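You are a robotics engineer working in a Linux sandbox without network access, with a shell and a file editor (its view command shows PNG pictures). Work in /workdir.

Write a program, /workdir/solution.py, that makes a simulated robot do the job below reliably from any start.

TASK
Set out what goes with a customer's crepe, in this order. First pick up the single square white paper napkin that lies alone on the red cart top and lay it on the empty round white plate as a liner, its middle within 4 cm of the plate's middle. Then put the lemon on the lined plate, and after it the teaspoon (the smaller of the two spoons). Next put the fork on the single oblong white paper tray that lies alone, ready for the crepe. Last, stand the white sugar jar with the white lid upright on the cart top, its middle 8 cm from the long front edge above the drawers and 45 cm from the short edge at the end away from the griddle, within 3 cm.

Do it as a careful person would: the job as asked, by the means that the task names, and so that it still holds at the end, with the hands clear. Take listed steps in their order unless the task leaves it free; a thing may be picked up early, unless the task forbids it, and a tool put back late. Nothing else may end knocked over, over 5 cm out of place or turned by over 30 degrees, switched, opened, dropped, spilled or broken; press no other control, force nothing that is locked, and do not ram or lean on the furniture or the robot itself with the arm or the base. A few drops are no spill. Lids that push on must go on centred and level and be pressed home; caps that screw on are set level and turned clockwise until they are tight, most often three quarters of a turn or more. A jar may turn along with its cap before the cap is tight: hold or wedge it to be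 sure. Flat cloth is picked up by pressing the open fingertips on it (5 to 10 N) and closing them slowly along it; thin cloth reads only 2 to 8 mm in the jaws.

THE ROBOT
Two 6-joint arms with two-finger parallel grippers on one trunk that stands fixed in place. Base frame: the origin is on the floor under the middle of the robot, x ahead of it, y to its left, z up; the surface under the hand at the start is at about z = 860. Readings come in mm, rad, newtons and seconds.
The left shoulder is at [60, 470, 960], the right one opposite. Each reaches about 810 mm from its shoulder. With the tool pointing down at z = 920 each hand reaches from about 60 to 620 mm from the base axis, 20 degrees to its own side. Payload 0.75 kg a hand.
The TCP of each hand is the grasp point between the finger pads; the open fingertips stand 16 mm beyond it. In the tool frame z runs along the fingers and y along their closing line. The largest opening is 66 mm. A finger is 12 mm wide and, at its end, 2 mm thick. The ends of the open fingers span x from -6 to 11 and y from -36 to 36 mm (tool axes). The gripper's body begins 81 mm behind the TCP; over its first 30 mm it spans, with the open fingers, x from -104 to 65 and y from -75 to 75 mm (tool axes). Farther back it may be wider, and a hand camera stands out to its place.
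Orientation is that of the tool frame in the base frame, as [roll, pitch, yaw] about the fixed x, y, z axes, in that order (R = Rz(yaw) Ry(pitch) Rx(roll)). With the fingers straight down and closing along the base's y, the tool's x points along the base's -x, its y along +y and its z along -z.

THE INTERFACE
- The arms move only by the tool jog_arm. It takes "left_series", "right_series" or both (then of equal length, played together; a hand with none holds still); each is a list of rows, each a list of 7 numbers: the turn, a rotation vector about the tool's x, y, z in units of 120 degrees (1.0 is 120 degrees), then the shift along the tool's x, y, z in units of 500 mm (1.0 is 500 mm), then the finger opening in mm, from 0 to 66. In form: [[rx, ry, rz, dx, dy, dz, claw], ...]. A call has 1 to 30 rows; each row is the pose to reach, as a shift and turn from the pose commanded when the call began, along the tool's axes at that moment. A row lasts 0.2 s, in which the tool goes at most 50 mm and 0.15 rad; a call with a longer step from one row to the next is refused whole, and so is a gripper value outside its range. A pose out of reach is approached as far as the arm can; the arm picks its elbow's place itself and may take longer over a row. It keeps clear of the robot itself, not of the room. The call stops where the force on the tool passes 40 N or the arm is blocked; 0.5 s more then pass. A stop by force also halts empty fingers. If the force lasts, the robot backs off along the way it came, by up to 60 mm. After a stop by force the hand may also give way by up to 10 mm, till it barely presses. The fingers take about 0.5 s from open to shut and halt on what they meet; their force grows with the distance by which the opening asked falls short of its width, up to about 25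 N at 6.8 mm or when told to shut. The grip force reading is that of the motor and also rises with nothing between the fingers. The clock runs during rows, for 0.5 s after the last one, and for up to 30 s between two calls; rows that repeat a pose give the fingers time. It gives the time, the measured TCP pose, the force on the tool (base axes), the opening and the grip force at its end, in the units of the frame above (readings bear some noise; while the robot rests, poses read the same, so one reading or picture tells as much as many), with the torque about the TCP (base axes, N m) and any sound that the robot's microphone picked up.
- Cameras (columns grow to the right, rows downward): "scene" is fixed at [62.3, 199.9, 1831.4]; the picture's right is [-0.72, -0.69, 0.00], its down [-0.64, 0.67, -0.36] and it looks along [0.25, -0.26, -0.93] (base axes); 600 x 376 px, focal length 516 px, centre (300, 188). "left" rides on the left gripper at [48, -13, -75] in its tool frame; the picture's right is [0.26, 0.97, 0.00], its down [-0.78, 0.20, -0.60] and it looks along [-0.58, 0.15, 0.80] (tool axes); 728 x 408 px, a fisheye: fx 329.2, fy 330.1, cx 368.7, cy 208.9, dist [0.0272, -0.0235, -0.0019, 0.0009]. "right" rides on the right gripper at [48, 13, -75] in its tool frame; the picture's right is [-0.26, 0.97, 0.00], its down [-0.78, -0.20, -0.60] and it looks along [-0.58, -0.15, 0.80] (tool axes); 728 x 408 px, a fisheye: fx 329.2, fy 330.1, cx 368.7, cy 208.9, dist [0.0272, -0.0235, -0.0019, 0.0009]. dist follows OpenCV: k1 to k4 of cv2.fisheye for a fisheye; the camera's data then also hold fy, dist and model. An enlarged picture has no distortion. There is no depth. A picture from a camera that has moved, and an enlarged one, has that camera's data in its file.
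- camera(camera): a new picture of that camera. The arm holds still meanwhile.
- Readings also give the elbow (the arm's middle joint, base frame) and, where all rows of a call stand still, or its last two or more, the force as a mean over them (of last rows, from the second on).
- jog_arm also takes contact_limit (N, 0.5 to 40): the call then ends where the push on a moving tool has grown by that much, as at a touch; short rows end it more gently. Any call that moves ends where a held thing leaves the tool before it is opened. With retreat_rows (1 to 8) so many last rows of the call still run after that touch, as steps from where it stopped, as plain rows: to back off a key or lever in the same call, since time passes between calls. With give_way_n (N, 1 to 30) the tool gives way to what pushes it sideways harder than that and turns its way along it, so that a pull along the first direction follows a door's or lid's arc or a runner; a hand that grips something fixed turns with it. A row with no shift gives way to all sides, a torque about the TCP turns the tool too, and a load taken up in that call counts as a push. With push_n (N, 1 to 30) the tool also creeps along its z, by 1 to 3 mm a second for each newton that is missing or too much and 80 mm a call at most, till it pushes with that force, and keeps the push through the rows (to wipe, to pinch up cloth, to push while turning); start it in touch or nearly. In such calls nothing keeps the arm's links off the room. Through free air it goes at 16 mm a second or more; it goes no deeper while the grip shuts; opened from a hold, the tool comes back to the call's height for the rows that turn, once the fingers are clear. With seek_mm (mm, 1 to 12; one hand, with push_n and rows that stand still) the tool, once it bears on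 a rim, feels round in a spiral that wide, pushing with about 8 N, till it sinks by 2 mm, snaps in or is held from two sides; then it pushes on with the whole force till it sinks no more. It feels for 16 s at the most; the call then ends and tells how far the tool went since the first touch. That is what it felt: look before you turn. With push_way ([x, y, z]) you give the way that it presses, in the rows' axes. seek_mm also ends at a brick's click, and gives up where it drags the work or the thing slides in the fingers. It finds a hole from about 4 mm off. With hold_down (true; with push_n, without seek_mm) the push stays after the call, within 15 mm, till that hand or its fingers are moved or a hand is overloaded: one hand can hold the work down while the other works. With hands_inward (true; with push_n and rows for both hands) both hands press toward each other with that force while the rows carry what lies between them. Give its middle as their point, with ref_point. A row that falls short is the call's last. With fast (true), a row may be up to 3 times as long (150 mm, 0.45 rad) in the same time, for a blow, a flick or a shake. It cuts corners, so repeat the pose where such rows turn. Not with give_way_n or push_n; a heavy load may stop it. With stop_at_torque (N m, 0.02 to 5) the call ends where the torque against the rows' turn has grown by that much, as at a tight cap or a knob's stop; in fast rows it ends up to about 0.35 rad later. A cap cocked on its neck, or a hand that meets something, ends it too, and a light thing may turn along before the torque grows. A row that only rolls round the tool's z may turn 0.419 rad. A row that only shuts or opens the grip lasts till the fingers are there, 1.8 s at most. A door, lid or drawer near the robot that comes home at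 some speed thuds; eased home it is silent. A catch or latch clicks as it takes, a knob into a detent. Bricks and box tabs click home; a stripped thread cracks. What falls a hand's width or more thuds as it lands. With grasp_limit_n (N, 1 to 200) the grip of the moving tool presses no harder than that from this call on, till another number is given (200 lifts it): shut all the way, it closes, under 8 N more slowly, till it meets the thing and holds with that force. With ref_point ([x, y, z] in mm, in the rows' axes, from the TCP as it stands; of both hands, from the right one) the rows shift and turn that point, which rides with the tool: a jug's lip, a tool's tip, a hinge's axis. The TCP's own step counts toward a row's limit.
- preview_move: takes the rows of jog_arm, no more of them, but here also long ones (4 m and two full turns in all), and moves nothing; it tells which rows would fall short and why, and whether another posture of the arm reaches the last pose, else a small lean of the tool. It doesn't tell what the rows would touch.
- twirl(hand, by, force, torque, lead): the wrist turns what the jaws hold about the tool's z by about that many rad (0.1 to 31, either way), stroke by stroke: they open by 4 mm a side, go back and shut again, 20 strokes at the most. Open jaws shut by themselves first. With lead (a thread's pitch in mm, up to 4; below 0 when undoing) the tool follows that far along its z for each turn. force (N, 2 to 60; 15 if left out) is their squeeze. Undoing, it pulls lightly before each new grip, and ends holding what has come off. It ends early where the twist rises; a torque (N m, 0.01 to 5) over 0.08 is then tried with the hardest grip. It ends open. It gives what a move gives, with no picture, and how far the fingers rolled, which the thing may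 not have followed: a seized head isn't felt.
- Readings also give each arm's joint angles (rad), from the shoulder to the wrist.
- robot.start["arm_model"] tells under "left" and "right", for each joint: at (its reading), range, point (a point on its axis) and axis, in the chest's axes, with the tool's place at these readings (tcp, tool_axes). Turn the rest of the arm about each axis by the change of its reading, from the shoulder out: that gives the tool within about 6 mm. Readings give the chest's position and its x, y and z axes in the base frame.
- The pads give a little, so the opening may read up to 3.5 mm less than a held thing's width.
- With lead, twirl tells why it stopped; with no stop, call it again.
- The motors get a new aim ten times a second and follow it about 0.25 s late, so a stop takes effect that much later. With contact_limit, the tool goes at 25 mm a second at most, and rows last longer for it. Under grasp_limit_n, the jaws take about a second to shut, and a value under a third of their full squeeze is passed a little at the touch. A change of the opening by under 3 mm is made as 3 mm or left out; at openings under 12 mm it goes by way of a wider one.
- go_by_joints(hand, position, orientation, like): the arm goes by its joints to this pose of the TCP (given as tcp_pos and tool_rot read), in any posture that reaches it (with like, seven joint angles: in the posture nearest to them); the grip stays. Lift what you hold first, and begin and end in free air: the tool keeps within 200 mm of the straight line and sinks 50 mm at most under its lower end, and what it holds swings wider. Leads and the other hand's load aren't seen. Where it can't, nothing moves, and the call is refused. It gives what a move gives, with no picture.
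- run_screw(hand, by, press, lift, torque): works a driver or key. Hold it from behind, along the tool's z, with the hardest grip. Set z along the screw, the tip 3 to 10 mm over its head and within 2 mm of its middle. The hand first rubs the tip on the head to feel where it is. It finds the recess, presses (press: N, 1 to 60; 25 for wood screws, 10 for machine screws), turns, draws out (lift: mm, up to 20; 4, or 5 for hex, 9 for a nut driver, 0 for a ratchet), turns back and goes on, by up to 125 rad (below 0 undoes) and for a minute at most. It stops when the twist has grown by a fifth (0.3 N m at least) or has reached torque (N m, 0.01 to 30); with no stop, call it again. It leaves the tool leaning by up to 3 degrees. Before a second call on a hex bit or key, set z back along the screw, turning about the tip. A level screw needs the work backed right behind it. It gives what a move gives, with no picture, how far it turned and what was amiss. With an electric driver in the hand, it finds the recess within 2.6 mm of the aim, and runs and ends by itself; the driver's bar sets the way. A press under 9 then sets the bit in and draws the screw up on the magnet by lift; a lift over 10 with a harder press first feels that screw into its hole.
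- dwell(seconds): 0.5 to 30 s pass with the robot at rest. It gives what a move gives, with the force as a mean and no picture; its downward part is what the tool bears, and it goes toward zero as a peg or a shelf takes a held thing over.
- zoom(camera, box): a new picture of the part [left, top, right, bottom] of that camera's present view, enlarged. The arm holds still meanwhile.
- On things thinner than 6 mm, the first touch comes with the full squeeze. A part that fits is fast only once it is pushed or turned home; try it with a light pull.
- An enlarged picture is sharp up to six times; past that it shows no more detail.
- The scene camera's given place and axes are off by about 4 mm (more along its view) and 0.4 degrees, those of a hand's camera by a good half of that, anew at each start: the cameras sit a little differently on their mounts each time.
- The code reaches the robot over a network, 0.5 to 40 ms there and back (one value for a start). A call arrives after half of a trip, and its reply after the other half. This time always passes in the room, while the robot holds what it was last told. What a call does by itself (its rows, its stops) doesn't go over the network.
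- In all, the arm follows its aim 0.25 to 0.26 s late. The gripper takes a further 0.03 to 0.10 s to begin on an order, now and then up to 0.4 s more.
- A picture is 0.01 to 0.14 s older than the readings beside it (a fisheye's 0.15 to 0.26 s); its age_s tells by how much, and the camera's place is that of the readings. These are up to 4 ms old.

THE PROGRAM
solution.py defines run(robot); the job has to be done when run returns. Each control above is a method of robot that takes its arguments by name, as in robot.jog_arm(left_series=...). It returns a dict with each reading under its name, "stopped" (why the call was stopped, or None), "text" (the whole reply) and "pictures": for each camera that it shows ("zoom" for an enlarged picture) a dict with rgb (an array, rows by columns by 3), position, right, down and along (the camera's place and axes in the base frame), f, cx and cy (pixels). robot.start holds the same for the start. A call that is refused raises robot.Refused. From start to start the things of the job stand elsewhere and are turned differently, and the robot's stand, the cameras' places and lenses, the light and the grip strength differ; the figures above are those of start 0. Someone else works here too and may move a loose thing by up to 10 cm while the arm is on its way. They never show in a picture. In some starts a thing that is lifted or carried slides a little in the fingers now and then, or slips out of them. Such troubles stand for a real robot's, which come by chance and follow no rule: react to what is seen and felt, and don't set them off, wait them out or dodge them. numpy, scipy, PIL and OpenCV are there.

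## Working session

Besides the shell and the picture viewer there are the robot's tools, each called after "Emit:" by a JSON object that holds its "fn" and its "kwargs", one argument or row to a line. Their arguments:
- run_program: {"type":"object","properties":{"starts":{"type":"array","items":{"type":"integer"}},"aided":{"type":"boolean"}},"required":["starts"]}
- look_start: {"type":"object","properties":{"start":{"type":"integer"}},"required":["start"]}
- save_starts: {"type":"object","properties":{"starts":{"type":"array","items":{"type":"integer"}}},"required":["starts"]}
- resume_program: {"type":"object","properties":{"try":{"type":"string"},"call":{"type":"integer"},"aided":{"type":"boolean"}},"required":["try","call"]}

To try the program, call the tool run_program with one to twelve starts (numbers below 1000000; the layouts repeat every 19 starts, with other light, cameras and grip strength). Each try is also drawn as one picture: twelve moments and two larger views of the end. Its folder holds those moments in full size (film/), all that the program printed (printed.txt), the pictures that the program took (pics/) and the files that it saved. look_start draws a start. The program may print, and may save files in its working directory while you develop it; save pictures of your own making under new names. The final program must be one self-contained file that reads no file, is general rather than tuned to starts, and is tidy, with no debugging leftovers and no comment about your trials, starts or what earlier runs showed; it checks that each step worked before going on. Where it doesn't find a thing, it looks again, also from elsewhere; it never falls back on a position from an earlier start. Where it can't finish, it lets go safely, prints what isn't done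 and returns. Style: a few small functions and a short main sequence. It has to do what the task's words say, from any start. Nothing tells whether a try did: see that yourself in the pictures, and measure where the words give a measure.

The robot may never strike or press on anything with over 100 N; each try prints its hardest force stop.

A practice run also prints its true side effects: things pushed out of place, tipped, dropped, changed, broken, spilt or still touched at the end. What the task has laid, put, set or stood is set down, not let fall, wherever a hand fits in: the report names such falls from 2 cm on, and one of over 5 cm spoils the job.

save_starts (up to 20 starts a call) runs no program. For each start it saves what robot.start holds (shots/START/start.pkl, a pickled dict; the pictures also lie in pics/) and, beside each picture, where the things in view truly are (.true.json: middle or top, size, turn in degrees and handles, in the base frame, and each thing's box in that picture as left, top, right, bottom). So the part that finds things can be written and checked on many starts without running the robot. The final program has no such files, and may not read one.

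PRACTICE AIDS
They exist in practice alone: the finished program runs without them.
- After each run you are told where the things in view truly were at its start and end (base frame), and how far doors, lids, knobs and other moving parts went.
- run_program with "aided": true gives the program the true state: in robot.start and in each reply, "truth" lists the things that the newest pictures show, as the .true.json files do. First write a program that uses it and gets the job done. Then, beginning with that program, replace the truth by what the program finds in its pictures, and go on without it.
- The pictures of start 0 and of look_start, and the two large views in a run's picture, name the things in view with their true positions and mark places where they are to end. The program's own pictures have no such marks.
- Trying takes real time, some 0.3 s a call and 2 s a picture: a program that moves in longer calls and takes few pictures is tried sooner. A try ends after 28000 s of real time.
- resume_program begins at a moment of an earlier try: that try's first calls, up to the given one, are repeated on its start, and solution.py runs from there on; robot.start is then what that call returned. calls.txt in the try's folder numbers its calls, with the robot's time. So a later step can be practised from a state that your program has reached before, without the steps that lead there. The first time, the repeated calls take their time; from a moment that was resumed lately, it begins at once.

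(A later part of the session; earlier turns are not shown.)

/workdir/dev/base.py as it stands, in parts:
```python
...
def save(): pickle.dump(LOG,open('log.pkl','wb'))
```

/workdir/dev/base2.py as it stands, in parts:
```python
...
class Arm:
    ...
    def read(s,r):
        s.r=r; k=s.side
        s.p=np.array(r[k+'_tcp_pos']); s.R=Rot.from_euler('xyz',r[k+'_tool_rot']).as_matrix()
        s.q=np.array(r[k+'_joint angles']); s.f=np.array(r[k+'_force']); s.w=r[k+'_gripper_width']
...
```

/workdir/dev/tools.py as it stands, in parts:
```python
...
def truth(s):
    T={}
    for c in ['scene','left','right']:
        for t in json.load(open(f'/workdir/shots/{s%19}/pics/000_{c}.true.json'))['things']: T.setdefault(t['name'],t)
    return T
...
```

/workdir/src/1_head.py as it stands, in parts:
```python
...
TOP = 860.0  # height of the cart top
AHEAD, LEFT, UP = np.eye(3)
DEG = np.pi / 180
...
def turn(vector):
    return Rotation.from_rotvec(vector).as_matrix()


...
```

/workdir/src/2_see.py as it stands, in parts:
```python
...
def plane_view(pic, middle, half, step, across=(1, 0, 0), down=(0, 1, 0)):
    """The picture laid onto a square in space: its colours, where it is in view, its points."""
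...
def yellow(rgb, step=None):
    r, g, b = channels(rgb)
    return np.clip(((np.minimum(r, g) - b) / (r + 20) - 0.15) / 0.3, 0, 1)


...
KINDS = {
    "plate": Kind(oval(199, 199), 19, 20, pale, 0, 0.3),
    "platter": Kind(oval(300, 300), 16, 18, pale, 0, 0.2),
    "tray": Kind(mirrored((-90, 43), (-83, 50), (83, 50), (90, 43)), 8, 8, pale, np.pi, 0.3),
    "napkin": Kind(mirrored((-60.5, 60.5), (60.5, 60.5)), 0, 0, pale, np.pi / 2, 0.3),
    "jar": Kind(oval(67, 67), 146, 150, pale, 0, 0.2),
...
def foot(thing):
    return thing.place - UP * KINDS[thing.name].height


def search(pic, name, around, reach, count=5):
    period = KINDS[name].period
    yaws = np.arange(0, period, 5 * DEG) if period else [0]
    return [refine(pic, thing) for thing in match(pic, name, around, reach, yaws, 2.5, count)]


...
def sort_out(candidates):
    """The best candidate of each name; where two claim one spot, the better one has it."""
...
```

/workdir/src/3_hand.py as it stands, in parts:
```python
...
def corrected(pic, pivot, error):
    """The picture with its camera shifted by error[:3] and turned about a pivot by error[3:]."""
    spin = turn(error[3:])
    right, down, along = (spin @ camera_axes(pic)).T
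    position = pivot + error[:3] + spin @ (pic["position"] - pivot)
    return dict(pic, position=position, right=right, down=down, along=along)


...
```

```bash
cd /workdir; cat > dev/tr.sh <<'E'
#!/bin/sh
# compact trace
sed -e 's/  */ /g' -e 's/\[ /[/g' -e 's/ \]/]/g' -e 's/stopped in row \([0-9]*\) (\(left\|right\) hand): the force on the tool changed.*/TOUCH r\1/' -e "s/{'contact_limit': \([0-9]*\)}/c\1/" -e "s/{'push_n': \([0-9]*\)}/p\1/" -e 's/ jog / /' -e '/ camera {/d' -e '/ zoom {/d' "$1" | cut -c1-${2:-230}
E
chmod +x dev/tr.sh; dev/tr.sh runs/008_start0/trace.txt 260 | grep -v "^truth" | head -135
```

```text
1 3.1 l [38.2 228.2 1117.] F [0. -7. 1.] w 65.9 0.1 q [100 -1 101 10] 
2 6.2 r [39.2 -225.5 1118.6] F [0.1 11. 6.9] w 65.9 0.1 q [100 -1 101 10] 
SURVEY plate 482,200,0 0.94; teasp 554,8,295 0.77; table 690,-102,0 0.75; lemon 432,-18,95 0.72; fork 368,-9,270 0.61; tray 270,-9,91 0.57; napki 292,221,2 0.55; jar 448,-159,0 0.40; platt 618,-310,0 0.35; [188.9 -657.7 860.]
STEP napkin
 plan cost 0.00
4 15.1 l [288.3 224.4 1060.8] F [-8.5 9.1 -5.4] w 65.9 0.1 q [95 1 90 48] 
 high err [-0.5 -7.8 2.9] [-1.9 2.4 2.3]
6 16.7 l [296.8 225.8 967.5] F [1.4 -1.3 6.8] w 65.9 0.1 q [110 -3 71 48] 
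 closer napkin [291.5 221. 860.] [0. 0. 0.] 0 0.63 0.19 err [-0.8 -7.9 3.5] [-1.9 2.2 3.2]
TROUBLE the napkin is not where it was
8 18.6 l [296.8 225.9 965.4] F [0.2 -0.4 5.3] w 48.0 0.1 q [110 -3 70 49] 
9 20.1 l [294.9 226.9 989.3] F [1.5 -0.2 -8.6] w 48.0 0.0 q [106 -3 77 49] 
10 21.6 l [296.5 224.8 1048.3] F [0. -1.5 -7.6] w 48.0 0.0 q [96 -3 88 48] 
11 22.5 l [296.2 224.8 1056.4] F [-1.1 -0.9 -9.1] w 48.0 0.1 q [95 -3 89 48] 
12 25.6 l [39.5 239. 1114.1] F [0.6 0.2 -9.3] w 65.9 0.0 q [102 -4 102 9] 
SURVEY plate 482,200,0 0.95; teasp 554,8,295 0.77; table 690,-102,0 0.75; lemon 432,-18,95 0.73; fork 368,-9,270 0.61; tray 270,-9,91 0.57; napki 292,221,2 0.54; jar 448,-159,0 0.39; platt 618,-310,0 0.35; [188.9 -657.7 860.]
STEP napkin
 plan cost 0.00
15 34.6 l [287.7 229.8 1060.4] F [-8.6 8.8 -5.9] w 65.9 0.0 q [96 -2 89 45] 
 high err [-1. -7.8 2.8] [-1.9 2.3 2.4]
17 36.2 l [296.3 226.1 968.1] F [0. -0.7 6.1] w 65.9 0.1 q [110 -3 71 48] 
 closer napkin [291.5 221. 860.] [0. 0. 0.] 0 0.63 0.19 err [-0.7 -8. 3.3] [-1.9 2.4 3.2]
TROUBLE the napkin is not where it was
19 38.0 l [296.3 226.7 965.9] F [1.4 -2. 4.3] w 48.0 0.0 q [110 -3 70 49] 
20 39.5 l [295.8 226.8 988.1] F [0.4 1.2 -7.9] w 48.0 0.0 q [106 -3 77 49] 
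21 40.8 l [297.4 224.8 1049.5] F [-0.2 -0.4 -8.7] w 48.0 0.0 q [95 -3 88 48] 
22 41.7 l [297. 225.3 1055.6] F [-0.6 -1. -8.] w 48.0 0.0 q [95 -3 89 48] 
23 44.8 l [38.1 240.2 1115.5] F [0.9 0.2 -8.5] w 65.9 0.2 q [102 -4 102 9] 
SURVEY plate 482,200,0 0.95; teasp 554,8,295 0.77; table 690,-102,0 0.75; lemon 432,-18,95 0.73; fork 368,-9,270 0.61; tray 270,-9,91 0.56; napki 292,221,2 0.55; jar 448,-159,0 0.39; platt 618,-310,0 0.35; [188.9 -657.7 860.]
STEP lemon
 plan cost 0.25
26 52.2 l [319.6 148.1 1060.7] F [-10.1 10.2 -5.6] w 65.9 0.1 q [84 4 83 -40] 
 high err [-0.1 -5.9 4.4] [-2. 2.6 2.2]
28 54.4 l [422.9 18.8 968.3] F [-12.6 16.8 -3.8] w 65.9 0.0 q [60 6 68 -39] 
 closer lemon [432.5 -32. 888.] [0. -13.5 0.] 4 0.61 0.04 err [0.5 -6.7 6.] [-1.9 2.6 2.8]
30 55.9 l [422.6 -7. 939.8] F [-13.4 19.2 -2.7] w 65.9 0.0 q [57 3 65 -32] 
 closer lemon [434. -35. 888.] [1.5 -3. 0.] 15 0.58 0.02 err [1.2 -6.9 7.] [-1.7 2.5 2.8]
32 58.5 l [426.7 -19.5 919.7] F [-5.2 7.1 3.4] w 65.9 0.0 q [57 -3 60 -14] 
33 59.4 l [426.3 -19.4 918.] F [3.2 -3.9 4.6] w 65.9 0.0 q [57 -3 60 -13] 
34 60.4 l [423.4 -17.4 914.2] F [-4.7 6.2 1.4] w 65.9 0.0 q [58 -3 61 -13] 
35 61.3 l [423.5 -16.9 913.8] F [-7.2 9.2 0.] w 65.9 0.0 q [58 -3 61 -13] 
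36 62.8 l [432.2 -26.3 883.4] F [-13.8 20.2 -0.8] w 65.9 0.1 q [55 -3 59 -13] 
37 64.9 l [433.4 -28.1 883.7] F [7.7 -9.3 5.9] w 50.2 22.6 q [55 -4 59 -13] 
 grasp off [1.1 -0.5 0.2]
 plan cost 0.35
38 66.5 l [429.2 -24.9 899.8] F [-3.4 2.7 -9.] w 50.2 22.6 q [51 -3 65 -13] 
39 67.8 l [431.3 -27.8 921.3] F [-1.2 0.5 -9.9] w 50.2 22.5 q [50 -3 65 -13] 
41 72.2 l [485.4 229.3 933.7] F [14.1 -10.5 -2.4] w 50.2 23.3 q [94 -19 52 37] 
42 73.1 l [483.7 233.5 932.] F [11.4 -7.3 -2.6] w 50.2 22.6 q [95 -21 52 39] 
 over err [1.2 -5.4 -0.7] [-3.1 1.6 3.1]
44 74.5 l [481.8 233. 922.6] F [1.6 -0.6 4.1] w 50.2 22.6 q [95 -22 52 39] 
45 75.5 l [482.5 231.8 907.7] F [-2.5 2.5 2.9] w 50.2 22.9 q [95 -22 51 39] 
46 76.6 l [481.4 231.9 902.5] F [-2.1 2.7 -3.7] w 50.2 22.0 q [95 -22 51 39] c5 ["TOUCH r2
 put off [-1.1 -0.3 5.3]
47 78.9 l [481.3 232.4 904.2] F [0.6 -0.9 -0.3] w 65.9 0.1 q [95 -22 52 39] 
48 80.4 l [473. 233.9 926.6] F [1.2 1. -8.2] w 65.9 0.1 q [94 -21 56 38] 
49 81.7 l [453.7 228. 985.2] F [1.1 0.1 -8.8] w 65.9 0.1 q [91 -20 65 36] 
50 83.0 l [414.3 251. 1060.7] F [0. 0.1 -8.8] w 65.9 0.0 q [84 -7 83 25] 
51 85.9 l [35.8 240.3 1121.2] F [3. 8.5 -9.8] w 65.9 0.0 q [100 -4 104 10] 
SURVEY plate 482,200,0 0.95; lemon 472,229,157 0.79; teasp 554,8,295 0.77; table 690,-102,0 0.75; fork 369,-8,270 0.66; tray 270,-9,91 0.57; napki 292,221,2 0.54; jar 448,-159,0 0.39; platt 618,-310,0 0.35; [188.9 -657.7 860.]
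STEP teaspoon
 plan cost 0.50
54 94.1 l [376. 200.6 1057.9] F [-11.3 8. -5.3] w 65.9 0.0 q [87 4 78 -31] 
 high err [1.2 -6.2 3.1] [-2.5 2.3 2.3]
56 96.5 l [521. 80.3 948.4] F [-17. 11.3 -1.8] w 65.9 0.0 q [64 14 56 -37] 
 closer teaspoon [553.5 7. 868.] [-0.5 -1.5 0.] -1 0.74 0.77 err [-0.5 -7.3 6.4] [-2.3 2.2 2.9]
58 98.0 l [542.4 48.2 905.3] F [-20.7 16.6 -2.1] w 27.8 0.1 q [53 15 56 -38] 
59 99.3 l [541.7 40.9 881.3] F [-19. 15.1 0.4] w 27.8 0.0 q [53 15 54 -38] 
60 100.7 l [544.8 38.6 874.8] F [6.6 -5.6 0.2] w 28.2 0.3 q [53 16 52 -39] c5 ["TOUCH r3
61 101.8 l [544.5 38.8 874.8] F [5.6 -4.3 -0.4] w 27.8 0.1 q [53 16 52 -39] c5 ["TOUCH r2
62 104.2 l [541.3 41. 875.2] F [-15. 12.3 -2.4] w 0.0 19.5 q [53 16 54 -39] 
 grasp off [-1.4 1.1 7.8]
 plan cost 0.31
63 105.7 l [540.5 41.7 887.4] F [-0.5 1.6 -7.8] w 0.0 19.4 q [51 14 57 -36] 
64 106.8 l [542. 39.2 910.] F [8.2 -5.3 -4.9] w 0.0 20.0 q [49 14 58 -37] 
66 111.2 l [453.8 167.9 918.7] F [11.1 -10.8 -3.1] w 0.0 20.0 q [102 -34 39 59] 
67 112.1 l [450.1 169. 915.6] F [7.2 -7. -1.8] w 0.0 19.5 q [103 -33 39 58] 
 over err [1.1 -2.8 -0.4] [-3.3 2.3 3.2]
69 113.5 l [448.2 166.2 902.4] F [0.6 -0.1 5.7] w 0.0 19.4 q [103 -35 39 61] 
70 114.6 l [448.1 166.1 891.] F [-2.2 3.9 5.2] w 0.0 19.4 q [103 -36 38 61] 
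71 115.8 l [449.2 163.5 886.] F [0.1 2.3 -0.5] w 0.0 19.7 q [103 -37 38 62] c5 ["TOUCH r2
 put off [1. -1.5 5.8]
72 118.3 l [447.7 165.1 886.4] F [-4.3 5.7 -2.1] w 22.1 0.1 q [103 -36 39 61] 
73 119.8 l [437.1 168.3 904.9] F [-0.3 1. -9.1] w 22.4 0.0 q [102 -33 43 58] 
74 121.1 l [410.2 169. 960.8] F [5.5 -5.6 -5.5] w 22.4 0.1 q [102 -30 51 56] 
75 122.6 l [372.6 198.2 1059.] F [0.7 -1.5 -7.8] w 22.4 0.2 q [88 -13 78 38] 
76 125.5 l [38.3 236. 1121.5] F [1.5 4.7 -9.4] w 65.9 0.1 q [99 -4 104 9] 
SURVEY plate 480,195,0 0.95; lemon 469,225,159 0.80; teasp 484,-8,291 0.75; table 690,-102,0 0.75; fork 369,-8,270 0.66; tray 270,-9,91 0.57; napki 292,221,2 0.55; jar 448,-159,0 0.40; platt 618,-310,0 0.35; [188.9 -657.7 860.]
STEP teaspoon
 plan cost 0.25
79 133.6 l [342.1 166.3 1058.8] F [-9.4 9.7 -5.3] w 65.9 0.0 q [84 1 83 -27] 
 high err [0.6 -5.4 3.3] [-2.2 2.7 2.2]
81 135.8 l [466.2 49.8 960.2] F [-12.6 12.3 -2.8] w 65.9 0.0 q [58 6 68 -29] 
 closer teaspoon [484.5 -10. 868.] [0.5 -2. 0.] -1 0.79 0.91 err [-0.7 -7.3 5.6] [-1.7 2.5 2.6]
83 137.3 l [475.1 28.3 907.4] F [-16.1 17. -1.4] w 28.2 0.0 q [56 7 64 -30] 
84 138.6 l [476.9 20.2 883.7] F [-15.4 14. 0.9] w 28.2 0.1 q [55 8 61 -31] 
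85 139.7 l [477. 19.7 881.3] F [-6.9 6.1 -2.6] w 28.2 0.1 q [55 8 61 -31] c5 ["TOUCH r2
86 140.6 l [476.5 20. 881.5] F [-4.3 3.8 -0.9] w 28.2 0.1 q [55 8 61 -31] c5 ["TOUCH r1
87 143.1 l [477.1 19.4 884.3] F [-7.1 7.3 0.1] w 0.0 20.0 q [55 8 62 -31] 
 grasp off [0.6 -1.8 14.9]
 plan cost 0.29
88 144.6 l [475.2 23.8 890.] F [-1.7 1.5 -8.5] w 0.0 19.6 q [53 7 65 -30] 
89 145.7 l [476.7 20.7 910.5] F [-1.8 1.3 -7.8] w 0.0 20.0 q [52 7 66 -30] 
91 150.1 l [449.4 162.1 919.1] F [12.4 -12. -2.6] w 0.0 19.7 q [94 -16 48 39] 
92 151.0 l [447.6 167.4 914.9] F [11.3 -9.7 -3.5] w 0.0 19.5 q [95 -16 49 39] 
 over err [1.5 -5.7 1.1] [-3.2 2.3 3.2]
94 152.4 l [448.3 167. 906.5] F [1.9 -1.6 5.6] w 0.0 20.4 q [96 -19 47 41] 
95 153.5 l [446.3 165.1 891.8] F [1. 0.4 5.2] w 0.0 19.4 q [96 -19 47 41] 
96 154.8 l [446.3 164.9 885.1] F [-1.1 2.3 -1.1] w 0.0 19.6 q [97 -19 45 42] c5 ["TOUCH r3
 put off [-0. 0.2 5.2]
97 157.1 l [444.4 167.3 885.5] F [-1.5 2. 0.7] w 22.1 0.0 q [96 -19 47 41] 
98 158.6 l [435.9 169.8 905.] F [0. 0.9 -9.8] w 22.1 0.0 q [95 -18 51 40] 
99 160.1 l [417.3 172.5 963.1] F [2.8 -0.6 -7.5] w 22.1 0.1 q [94 -17 60 39] 
100 161.6 l [378.2 203.5 1058.7] F [-0.8 -1.2 -8.6] w 22.1 0.1 q [84 -8 83 30] 
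101 164.3 l [38. 236.4 1117.1] F [1.9 0.2 -8.3] w 65.9 0.1 q [100 -4 104 9] 
SURVEY plate 478,192,0 0.93; lemon 466,221,159 0.79; teasp 484,-8,291 0.75; table 690,-102,0 0.75; fork 369,-8,270 0.66; tray 270,-9,91 0.56; napki 292,221,2 0.54; jar 448,-159,0 0.39; platt 618,-310,0 0.35; [188.9 -657.7 860.]
STEP fork
 plan cost 0.08
104 171.9 l [289.3 130.9 1065.4] F [-8.5 12.6 -7.5] w 65.9 0.0 q [79 0 91 -37] 
 high err [-0.7 -5. 4.] [-1.9 2.4 2.2]
106 173.9 l [371.1 17.9 959.] F [-13.3 17.8 -4.5] w 65.9 0.0 q [57 3 80 -39] 
 closer fork [369.5 -17.5 870.] [0.5 -9. 0.] 0 0.62 0.26 err [-0.5 -6.2 4.8] [-1.6 2.4 2.5]
108 175.4 l [373.3 -1.2 915.7] F [2.7 -3. 6.5] w 28.2 0.0 q [58 4 74 -38] 
109 176.3 l [369.3 0.9 908.2] F [4.7 -6.2 4.8] w 28.2 0.2 q [59 3 73 -38] 
110 177.7 l [369.5 -2.9 886.4] F [2.8 -2.5 4.] w 28.2 0.0 q [61 3 70 -38] 
111 178.4 l [368.5 -2. 887.2] F [-11.8 15.5 -3.6] w 28.2 0.1 q [61 3 70 -38] c5 ["TOUCH r1
112 180.7 l [367.9 -1.4 887.6] F [-5. 7.8 -1.2] w 0.0 19.9 q [60 3 71 -38] 
 grasp off [-2.1 1.2 16.7]
 plan cost 0.00
113 181.9 l [368.6 -2.1 896.2] F [-6.3 7.2 -3.9] w 0.0 19.2 q [59 3 73 -38] 
115 183.7 l [272.4 9.4 897.7] F [9.5 -18.8 -1.7] w 0.0 19.5 q [80 2 63 -28] 
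 over err [1. -8.6 5.5] [-1.1 2.4 3.2]
117 184.8 l [270.1 8.5 885.5] F [8.7 -18.4 -1.] w 0.0 19.7 q [83 2 59 -28] 
118 186.7 l [270.6 5.8 877.8] F [-0.6 0.6 -1.9] w 0.0 19.2 q [85 2 56 -28] c5 ["TOUCH r4
 put off [1.8 -2.6 5.5]
```

View /workdir/runs/008_start0/film.png

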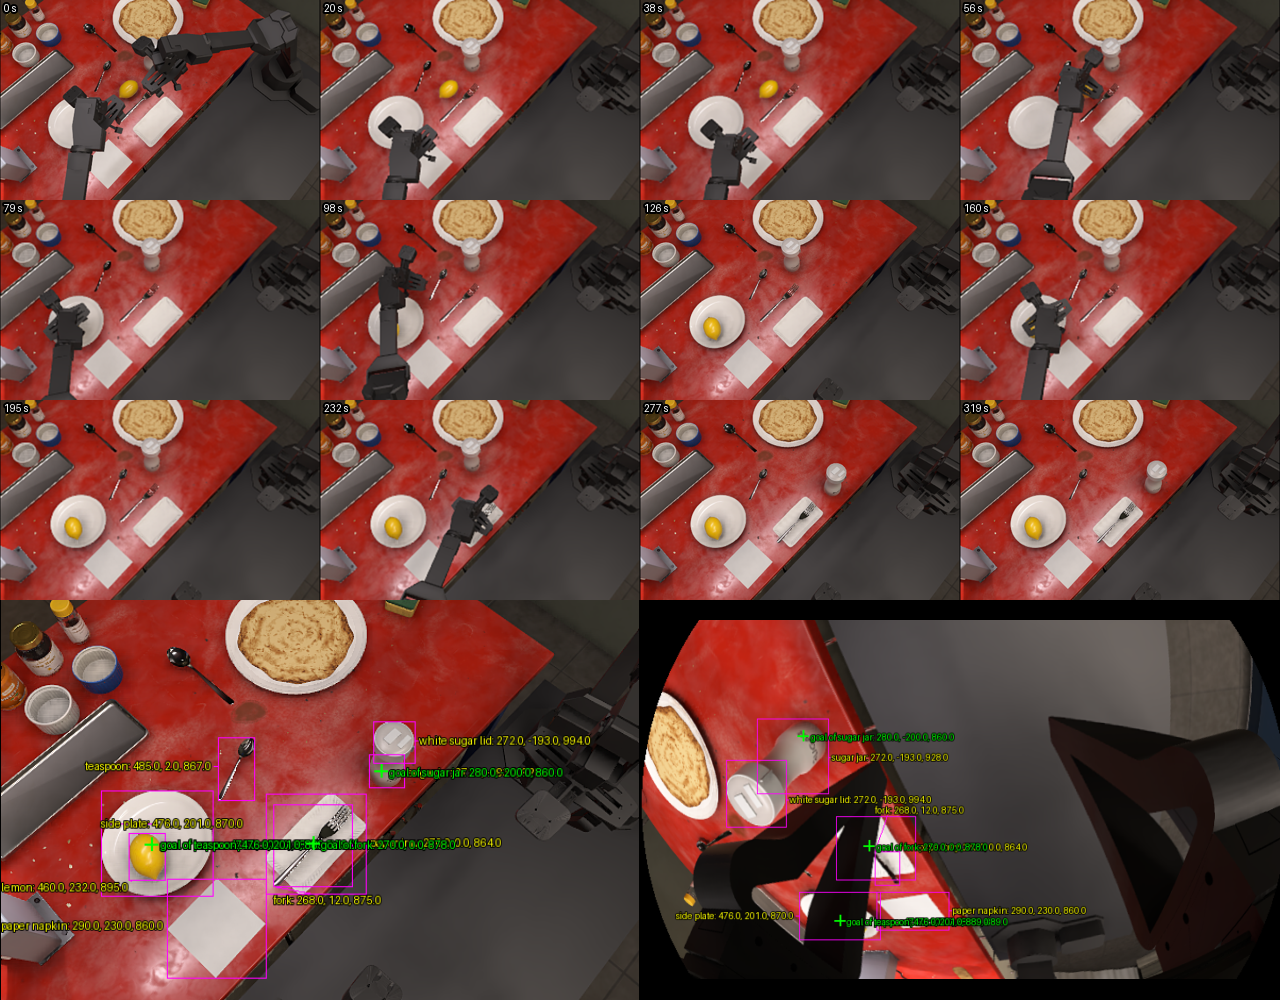

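```bash
cd /workdir; dev/tr.sh runs/008_start0/trace.txt 200 | tail -n +136 | grep -v SURVEY | cut -c1-140; cat > dev/pics.py <<'E'
"""pics.py RUN cols width calls... : montage of pictures of those calls"""
import sys,pickle,numpy as np
from PIL import Image,ImageDraw
ims=[]; cols=int(sys.argv[1]); w=int(sys.argv[2]); L=None
for a in sys.argv[3:]:
    if not a.isdigit(): L=pickle.load(open(f'/workdir/runs/{a}/log.pkl','rb'))[1]; run=a; continue
    n,k,r=L[int(a)-1]; (c,p),=r['pictures'].items(); i=Image.fromarray(p['rgb'])
    if c in('left','right'): i=i.rotate(180)
    i=i.resize((w,round(i.height*w/i.width)),Image.LANCZOS); ImageDraw.Draw(i).text((3,3),f'{run} {a}',fill=(0,255,0)); ims.append(i)
h=max(i.height for i in ims); M=Image.new('RGB',(w*cols,h*((len(ims)+cols-1)//cols)))
for k,i in enumerate(ims): M.paste(i,((k%cols)*w,(k//cols)*h))
M.save('/workdir/tmp/a.png')
E
python dev/pics.py 3 480 008_start0 7 27 29 31 40 43 55 57 65 107 114 116; python - <<'E'
import pickle
L=pickle.load(open('/workdir/runs/008_start0/log.pkl','rb'))[1]
print(L[110][2]['stopped'])
for i in (55,57,65,68,77):
    print(i,[(t['name'],t['centre']) for t in L[i-1][2].get('truth',[]) if t['name']=='teaspoon'])
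E
```

```text
119 189.0 l [268.7 8.1 877.5] F [-2.2 6.3 -2.7] w 22.1 0.1 q [85 2 56 -28] 
120 190.5 l [265.4 13.6 896.5] F [-0.6 -0.4 -8.9] w 22.1 0.0 q [84 2 61 -28] 
121 191.8 l [265.4 22.3 959.2] F [-0.8 0.9 -8.4] w 22.1 0.0 q [79 2 70 -28] 
122 193.3 l [235.2 95.7 1058.4] F [7.8 -15.5 4.2] w 22.1 0.1 q [82 0 85 -27] 
123 195.2 l [36.4 239.5 1119.3] F [-0.2 -10.5 5.5] w 65.9 0.1 q [101 -3 102 8] 
STEP fork
 plan cost 0.08
126 203.0 l [292.8 138.4 1053.8] F [-8.7 11.6 -4.9] w 65.9 0.0 q [84 1 86 -39] 
 high err [-0.5 -5.5 4.8] [-1.9 2.5 2.4]
128 204.9 l [370.9 21.3 959.6] F [-12.3 18. -3.6] w 65.9 0.1 q [58 3 80 -39] 
 closer fork [369.5 -18.5 870.] [0.5 -10. 0.] 0 0.63 0.30 err [-0.1 -6.9 5.9] [-1.7 2.3 2.6]
130 206.5 l [371.4 -0.6 910.1] F [-10.7 15.2 -0.6] w 28.2 0.1 q [58 3 74 -38] 
131 207.8 l [370.5 -4.3 889.2] F [3.3 -3. 6.4] w 28.2 0.2 q [60 3 70 -38] 
132 208.7 l [369.6 -3.4 882.6] F [-1.5 2.4 3.5] w 28.2 0.1 q [61 3 70 -38] 
133 209.7 l [367.1 -1.7 878.5] F [-8.4 12.7 -4.1] w 28.2 0.1 q [61 3 70 -38] c5 ["TOUCH r2
134 211.0 l [367.6 -2.2 876.5] F [-7.3 12.1 -4.6] w 28.2 0.0 q [61 3 70 -38] c5 ["TOUCH r3
135 212.3 l [367.7 -2.4 877.1] F [-7.9 13.1 -3.1] w 28.2 0.0 q [60 3 70 -38] c5 ["TOUCH r2
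136 219.4 l [368.3 -2.8 879.2] F [-3.7 6. -0.2] w 6.7 10.6 q [60 3 70 -38] 
 grasp off [-1.3 -0. 9.4]
 plan cost 0.00
137 220.5 l [367.4 -1.8 886.8] F [-4.3 4.5 -7.3] w 6.7 10.0 q [58 3 73 -38] 
138 221.6 l [368.9 -2.3 898.] F [6.2 -8.7 -5.] w 6.7 10.2 q [58 3 73 -38] 
140 223.4 l [273.6 8.5 908.5] F [9.1 -18.7 -0.7] w 6.7 10.1 q [81 1 63 -28] 
 over err [0.4 -7.9 5.5] [-0.8 2.2 3.1]
142 224.8 l [269.3 4.7 899.7] F [2.3 -5.2 3.5] w 6.7 10.9 q [83 3 59 -29] 
143 225.9 l [268.3 7.3 889.] F [2.6 -2.7 5.4] w 6.7 10.3 q [84 3 58 -29] 
144 227.1 l [268.2 8.5 882.6] F [-6.1 10.3 -3.] w 6.7 10.4 q [84 3 58 -29] c5 ["TOUCH r2
145 228.4 l [269. 8.1 882.5] F [-0.3 0.2 -0.2] w 6.7 9.8 q [84 3 57 -29] c5 ["TOUCH r3
 put off [-0.4 0.4 10.3]
146 230.7 l [268. 10.5 883.8] F [-2.2 4. 1.6] w 22.1 0.1 q [84 3 59 -29] 
147 232.2 l [266. 16.3 902.2] F [-2.1 0.5 -8.2] w 22.1 0.1 q [82 3 63 -29] 
148 233.7 l [265.6 23.6 960.9] F [-0.9 1. -8.3] w 22.1 0.0 q [78 3 72 -29] 
149 235.2 l [234.2 95.3 1061.] F [5.4 -9.9 0.3] w 22.1 0.0 q [81 0 87 -27] 
150 237.1 l [36.1 237.5 1113.9] F [0. -10.2 5.6] w 65.9 0.0 q [102 -3 100 9] 
STEP jar
 plan cost 0.04
153 245.2 r [425.8 -271.9 1052.2] F [-16.4 -0.6 -7.] w 65.9 0.1 q [82 39 95 -105] 
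 high err [0.8 -11.4 8.3] [0.7 -0.1 -0.7]
155 247.7 r [486.6 -225.7 960.4] F [-19.4 -1.4 1.8] w 65.9 0.0 q [74 72 101 -120] 
 closer jar [459.9 -171.7 1006.] [11.4 -12.7 0.] 0 0.28 0.28 err [2.5 -13.7 4.] [0.5 -0. -1.3]
157 250.4 r [482.5 -211.9 959.8] F [-10.5 -2.9 2.5] w 65.9 0.0 q [73 72 100 -121] 
 closer jar [459.4 -167.6 1006.] [-0.5 4.1 0.] 0 0.28 0.28 err [2.7 -13.8 3.6] [0.6 0. -1.4]
159 253.3 r [472.2 -184. 949.7] F [11.5 1. 0.] w 65.9 0.0 q [76 74 97 -122] 
160 254.2 r [471.6 -184.1 948.8] F [18.2 2.7 -3.8] w 65.9 0.0 q [76 74 97 -122] 
161 255.1 r [470.5 -184.4 950.3] F [20.7 5.4 -5.3] w 65.9 0.2 q [76 74 97 -121] 
162 256.0 r [470.6 -184.8 951.9] F [3.9 1.8 -6.8] w 65.9 0.0 q [76 74 97 -121] 
163 257.5 r [457.9 -155.6 950.1] F [19.9 4.2 -6.7] w 65.9 0.1 q [78 75 93 -122] 
164 259.8 r [457.8 -155. 950.7] F [13. 2.9 -0.5] w 47.4 24.4 q [78 75 93 -122] 
 grasp off [1.1 -1.1 2.3]
 plan cost 0.31
165 260.9 r [457.3 -154.9 960.4] F [4.9 1.1 -8.6] w 47.4 24.7 q [78 76 93 -120] 
167 264.5 r [270.7 -194.8 974.9] F [12.6 2.3 -7.7] w 47.4 24.6 q [127 77 87 -141] 
168 265.4 r [268.9 -194. 972.7] F [6.5 -0.7 1.5] w 47.4 24.6 q [128 77 87 -142] 
 over err [5.4 -13.6 3.7] [0.4 0.4 -1.7]
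170 266.6 r [266. -194.9 963.2] F [3.6 0.1 4.4] w 47.4 25.0 q [129 77 86 -143] 
171 268.1 r [267.6 -193.9 951.4] F [3.3 1.2 -1.8] w 47.4 24.3 q [129 78 86 -146] c5 ["TOUCH r3
 put off [0.2 0.9 3.1]
172 270.4 r [267.3 -194.1 951.3] F [2.4 2.1 -0.3] w 65.9 0.1 q [129 78 86 -146] 
173 271.7 r [272.6 -212.4 951.7] F [-6. 1.1 -4.9] w 65.9 0.1 q [129 75 88 -145] 
174 273.2 r [296.7 -263.9 963.2] F [-7.8 1.5 -3.1] w 65.9 0.1 q [126 67 95 -144] 
175 275.3 r [298. -267.4 1050.4] F [1.2 -1.6 -6.2] w 65.9 0.0 q [111 39 86 -103] 
176 277.4 r [32.9 -217.1 1114.7] F [3.1 -10.1 -11.] w 65.9 0.2 q [99 -3 100 10] 
STEP jar
 plan cost 0.83
179 285.6 r [308.1 -250.1 1053.9] F [-12.8 -2.8 -6.9] w 65.9 0.1 q [102 38 93 -109] 
 high err [3.2 -11.8 6.4] [1. 0.4 -0.8]
181 288.0 r [317. -250.7 964.8] F [2.2 2.6 3.9] w 65.9 0.0 q [114 63 99 -141] 
 closer jar [259.6 -190.8 1006.] [-6.4 0.7 0.] 0 0.24 0.24 err [4.9 -13.1 3.3] [0.5 0.2 -1.5]
183 291.0 r [288.5 -225.9 954.2] F [11.2 0.5 -5.2] w 65.9 0.0 q [118 66 97 -142] 
184 291.9 r [286.9 -223.4 956.9] F [13.1 1.1 -5.4] w 65.9 0.1 q [119 67 96 -143] 
 closer jar [264.8 -201.7 1006.] [5.2 -10.9 0.] 0 0.28 0.28 err [6.3 -13.4 2.7] [0.6 0.3 -1.6]
186 294.6 r [278.5 -217.9 955.8] F [12.8 2.8 -5.3] w 65.9 0.0 q [121 67 95 -143] 
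187 296.1 r [259. -188.1 948.5] F [10.8 1.6 -5.2] w 65.9 0.1 q [123 71 90 -144] 
188 298.1 r [259. -187.8 948.4] F [11. 2.9 -0.8] w 45.4 24.6 q [123 71 90 -144] 
 grasp off [0.5 0.4 -0.9]
 plan cost 0.27
189 299.3 r [257.1 -188.5 964.] F [4.8 1.9 -9.3] w 45.4 24.3 q [123 71 91 -141] 
191 300.3 r [262. -193.7 969.4] F [-6.8 0. -6.3] w 45.4 24.6 q [122 71 93 -141] 
 over err [7.2 -14. 3.5] [0.5 0.5 -1.5]
193 301.3 r [264.8 -194.1 967.] F [-11.3 -3.5 1.6] w 45.4 24.3 q [122 71 93 -142] 
194 302.2 r [266. -194. 960.] F [-10.5 -3.5 2.9] w 45.4 24.2 q [122 71 92 -142] 
195 303.7 r [268.4 -193.4 948.3] F [-0.1 1.6 -1.9] w 45.4 24.3 q [122 71 92 -144] c5 ["TOUCH r3
 put off [2.8 0.9 -0.2]
196 306.4 r [268.7 -193.5 947.] F [5.3 2.1 -3.7] w 65.9 0.0 q [121 71 91 -144] 
197 307.7 r [279. -210.5 951.] F [-10.1 -0.6 -0.4] w 65.9 0.0 q [120 68 94 -144] 
198 309.0 r [312.9 -258.3 962.6] F [-13.4 -0.5 2.3] w 65.9 0.1 q [115 62 101 -142] 
199 311.3 r [314.8 -260.2 1048.3] F [2.7 -0.3 -5.4] w 65.9 0.1 q [101 37 95 -112] 
200 313.6 r [29.7 -216.9 1114.] F [3. -9.9 -10.4] w 65.9 0.1 q [99 -3 100 11] 
stopped in row 1 (left hand): the force on the tool changed by as much as was asked; the commanded pose now lies on the row's line, as far along as the tool got
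55 [('teaspoon', [554.0, 20.0, 867.0])]
57 [('teaspoon', [554.0, 20.0, 867.0])]
65 [('teaspoon', [485.0, 2.0, 867.0])]
68 [('teaspoon', [485.0, 2.0, 867.0])]
77 [('teaspoon', [485.0, 2.0, 867.0])]
```

View /workdir/tmp/a.png

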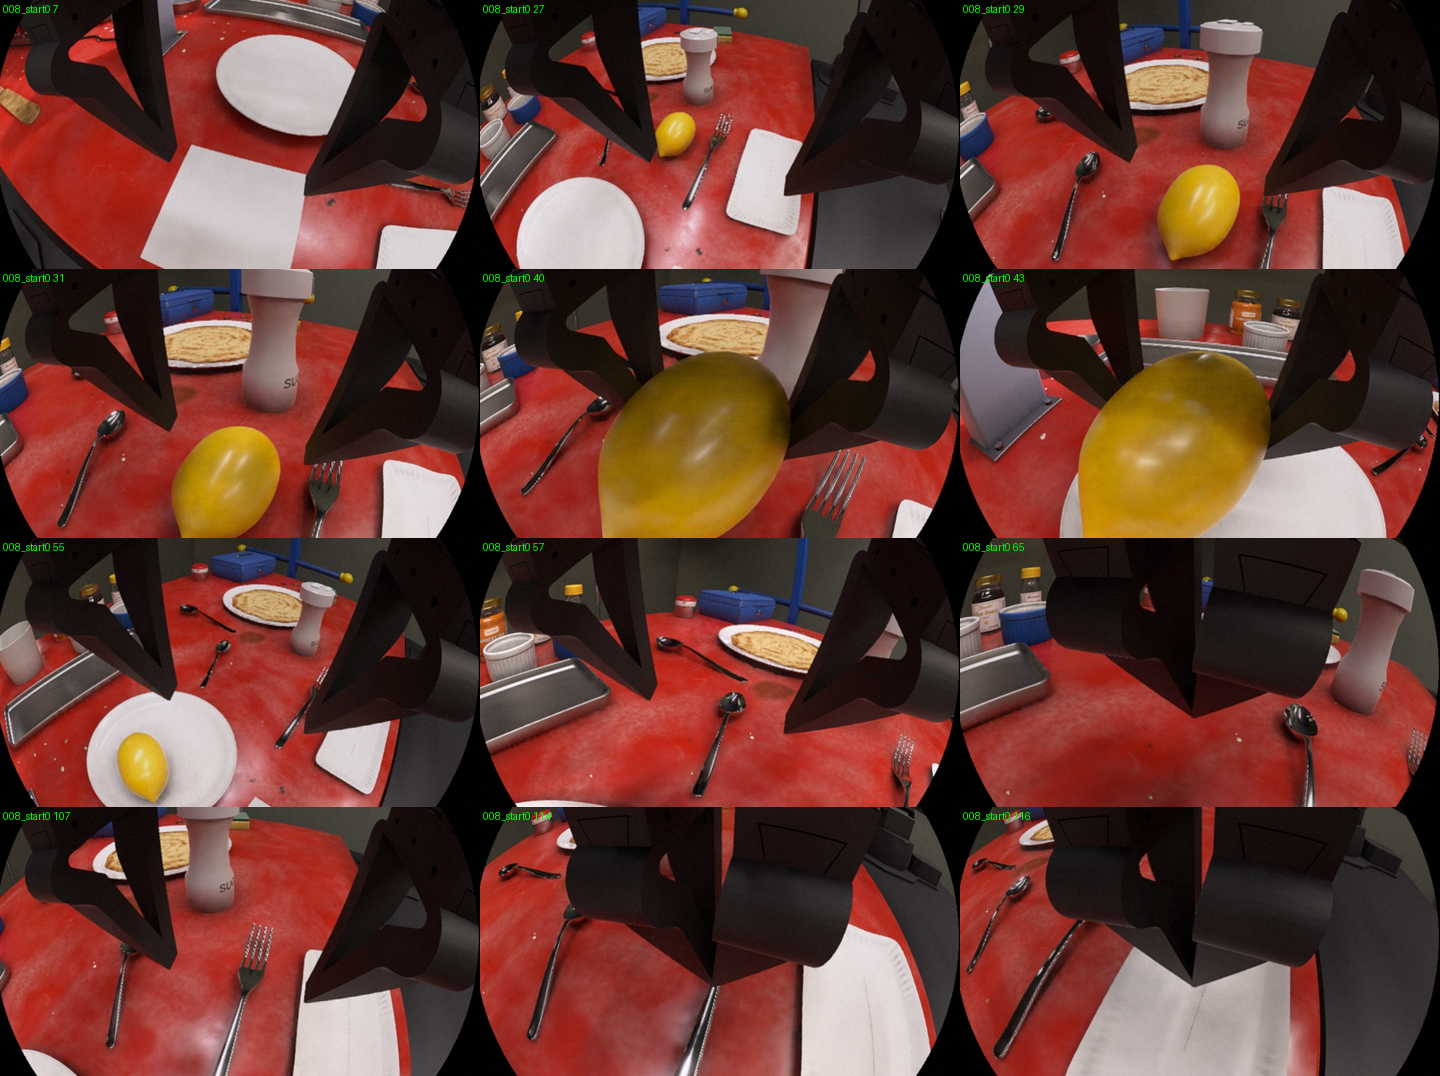

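```bash
cd /workdir; cat >> src/2_see.py <<'E'


def lemon_from_its_shape(pic, lemon):
    """The lemon's middle and turn from its silhouette, laid square to the line of sight."""
    sight = (lemon.place - pic["position"]) / np.linalg.norm(lemon.place - pic["position"])
    across = np.cross(sight, pic["down"]) / np.linalg.norm(np.cross(sight, pic["down"]))
    down = np.cross(sight, across)
    rgb, in_view, _ = plane_view(pic, lemon.place, 60, 1, across, down)
    mask = cv2.morphologyEx(np.uint8((yellow(rgb) > 0.5) & in_view), cv2.MORPH_OPEN, np.ones((5, 5)))
    blobs = cv2.findContours(mask, cv2.RETR_EXTERNAL, cv2.CHAIN_APPROX_NONE)[0]
    if not blobs:
        return lemon
    m = cv2.moments(cv2.convexHull(max(blobs, key=cv2.contourArea)))
    angle = np.arctan2(2 * m["mu11"], m["mu20"] - m["mu02"]) / 2
    shift, length = (way - sight * way[2] / sight[2] for way in (
        (m["m10"] / m["m00"] - 60) * across + (m["m01"] / m["m00"] - 60) * down,
        np.cos(angle) * across + np.sin(angle) * down))
    swing = (np.arctan2(length[1], length[0]) - lemon.yaw + np.pi / 2) % np.pi - np.pi / 2
    return lemon._replace(place=lemon.place + shift, yaw=lemon.yaw + swing)
E
cat > tmp/p7.py <<'E'
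exec(open('tmp/p1.py').read())
E=[]
for s,pic in pics:
    T=truth(s); c=np.array(T['lemon']['centre']); y=np.radians(T['lemon']['yaw'])
    t=search(pic,'lemon',c*[1,1,0]+UP*TOP,30,1)[0]
    if t.score<.7: continue
    e=search(pic,'tray',np.array(T['paper tray']['centre'])-UP*4,20,1)[0].place-T['paper tray']['centre']
    u=lemon_from_its_shape(pic,t); w=lambda a:(np.degrees(a-y)+90)%180-90
    R=turn(UP*y)
    E.append([*((t.place-c-e)@R)[:2],w(t.yaw),*((u.place-c-e)@R)[:2],w(u.yaw)])
E=np.array(E); print(len(E),E.mean(0),E.std(0),abs(E).max(0))
exec(open('src/3_hand.py').read())
S,L=pickle.load(open('runs/008_start0/log.pkl','rb'))
sc=L[2][2]['pictures']['scene']; TH=sort_out([t for n in list(KINDS)[:-1] for t in search(sc,n,np.array([450,80,TOP]),450)])
print(TH['lemon'],lemon_from_its_shape(sc,TH['lemon']))
def handpic(i,side,err):
    j=i-1
    while side+'_tcp_pos' not in L[j][2]: j-=1
    return corrected(L[i-1][2]['pictures'][side],np.array(L[j][2][side+'_tcp_pos']),np.r_[err[:3],np.radians(err[3:])])
for i,err in ((27,[-0.1,-5.9,4.4,-2.,2.6,2.2]),(29,[0.5,-6.7,6.,-1.9,2.6,2.8]),(31,[1.2,-6.9,7.,-1.7,2.5,2.8])):
    u=lemon_from_its_shape(handpic(i,'left',err),TH['lemon']); print(i,u.place,u.yaw/DEG)
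acc=[]
for i,err in ((156,[2.5,-13.7,4.,.5,0,-1.3]),(158,[2.7,-13.8,3.6,.6,0,-1.4])):
    pic=handpic(i,'right',err); jar=TH['jar']; back=(pic['position']-jar.place)*[1,1,0]; back/=np.linalg.norm(back); side=np.cross(back,UP)
    v=plane_view(pic,foot(jar)+UP*100,80,.4,side,-UP)[0].copy()
    cv2.polylines(v,[np.int32(KINDS['jar side'].outline[:,::-1]*[1,-1]/.4+[200,200+250])],True,(0,255,0)); acc.append(v); acc.append(cv2.resize(pic['rgb'][::-1,::-1],(715,401)))
    print(i,pic['position'],jar.place)
cv2.imwrite('tmp/a.png',np.vstack([np.hstack(acc[:2]),np.hstack(acc[2:])])[...,::-1])
E
python tmp/p7.py; grep SURVEY runs/008_start0/trace.txt | tail -3
```

```text
38 [ 3.25  0.15 -0.97  3.06  0.2  -0.83] [1.09 1.2  2.79 0.96 1.14 2.22] [ 6.15  2.54 10.    5.92  2.53  6.17]
Thing(name='lemon', place=array([432.5, -18.5, 888. ]), yaw=np.float64(1.658062789394613), score=np.float32(0.72468877), whole=0.8113260269165039) Thing(name='lemon', place=array([432.06, -17.48, 888.  ]), yaw=np.float64(1.5522298386713147), score=np.float32(0.72468877), whole=0.8113260269165039)
27 [432.11 -16.24 888.  ] 88.2467025536279
29 [431.58 -15.92 888.  ] 86.17692757139241
31 [432.68 -17.02 888.  ] 84.89103707339963
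156 [ 511.17 -320.13  930.3 ] [ 448.5 -159.  1006. ]
158 [ 509.36 -305.26  928.97] [ 448.5 -159.  1006. ]
SURVEY plate 478,192,0 0.93; lemon 466,221,159 0.79; teasp 484,-8,291 0.75; table 690,-102,0 0.75; fork 269,2,270 0.60; napki 292,221,2 0.54; tray 270,-9,91 0.50; jar 448,-159,0 0.39; platt 618,-310,0 0.35; [ 188.9 -657.7  860. ]
SURVEY plate 478,192,0 0.94; lemon 466,221,159 0.79; teasp 484,-8,291 0.76; table 690,-102,0 0.75; jar 266,-192,0 0.64; fork 269,2,270 0.60; napki 292,221,2 0.54; tray 270,-9,91 0.50; platt 618,-310,0 0.35; [ 188.9 -657.7  860. ]
SURVEY plate 478,192,0 0.93; lemon 466,221,159 0.79; teasp 484,-8,291 0.76; table 690,-102,0 0.75; jar 271,-200,0 0.60; fork 269,2,270 0.60; napki 292,221,2 0.53; tray 270,-9,91 0.50; platt 618,-310,0 0.35; [ 188.9 -657.7  860. ]Traceback (most recent call last):
  File "/workdir/tmp/p7.py", line 28, in <module>
    cv2.imwrite('tmp/a.png',np.vstack([np.hstack(acc[:2]),np.hstack(acc[2:])])[...,::-1])
                                       ~~~~~~~~~^^^^^^^^^
    return _nx.concatenate(arrs, 1, dtype=dtype, casting=casting)
           ~~~~~~~~~~~~~~~^^^^^^^^^^^^^^^^^^^^^^^^^^^^^^^^^^^^^^^
ValueError: all the input array dimensions except for the concatenation axis must match exactly, but along dimension 0, the array at index 0 has size 399 and the array at index 1 has size 401
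```

View /workdir/tmp/a.png

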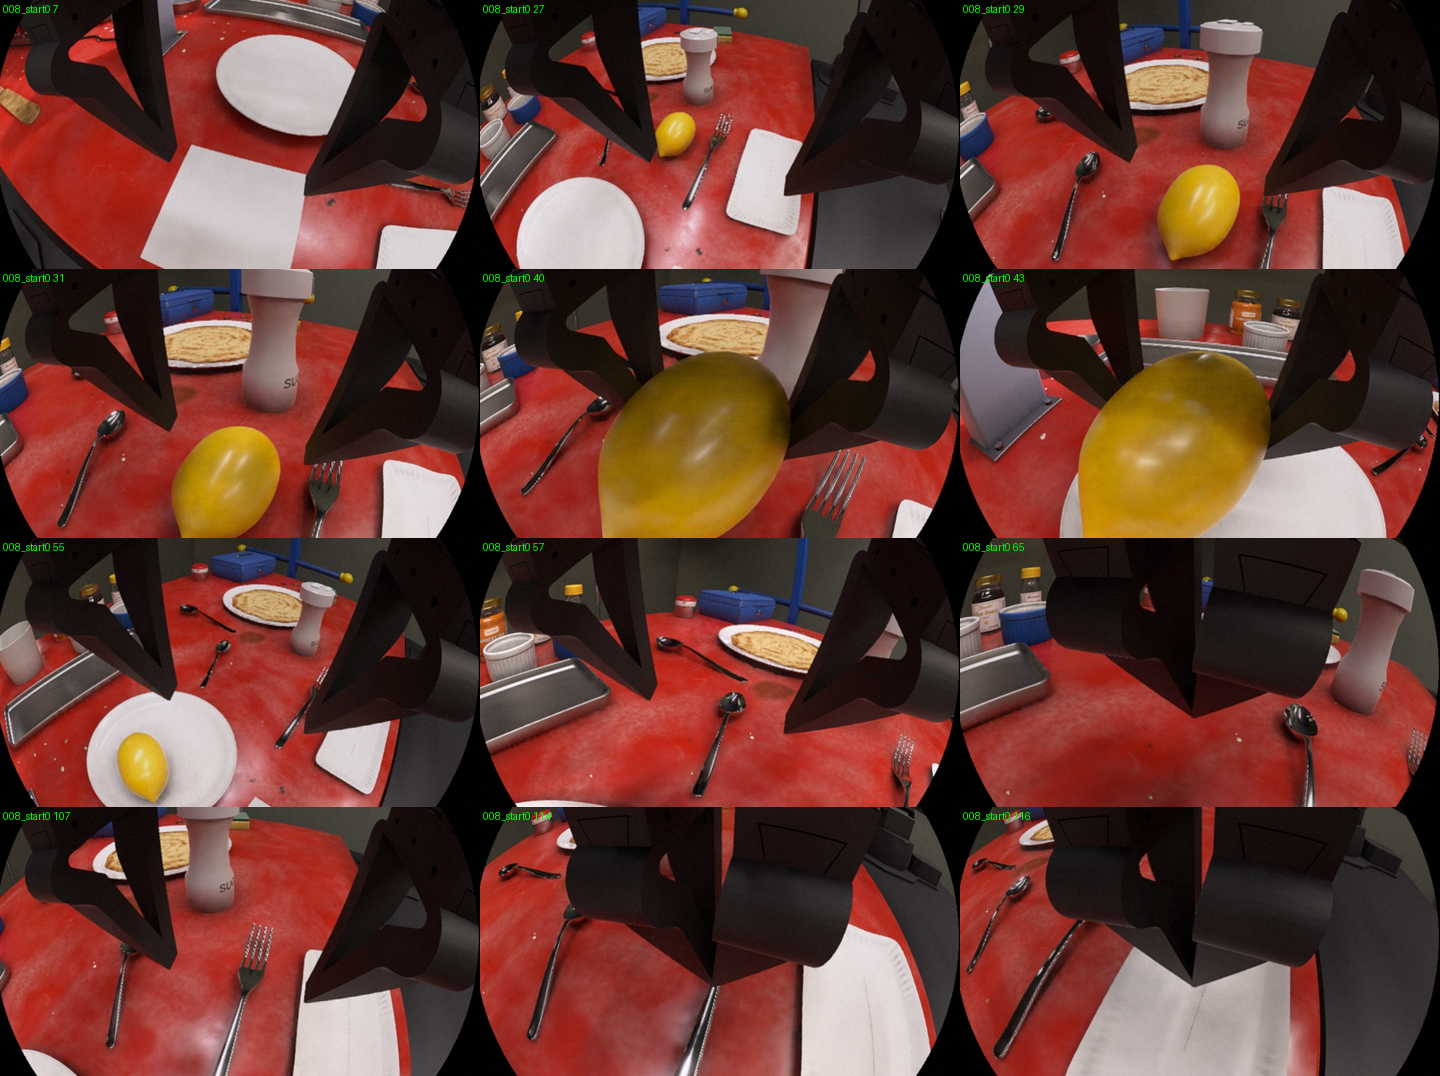

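```bash
cd /workdir; sed -i 's/(715,401)/(712,399)/' tmp/p7.py; python tmp/p7.py >/dev/null
```

```text
(no output)
```

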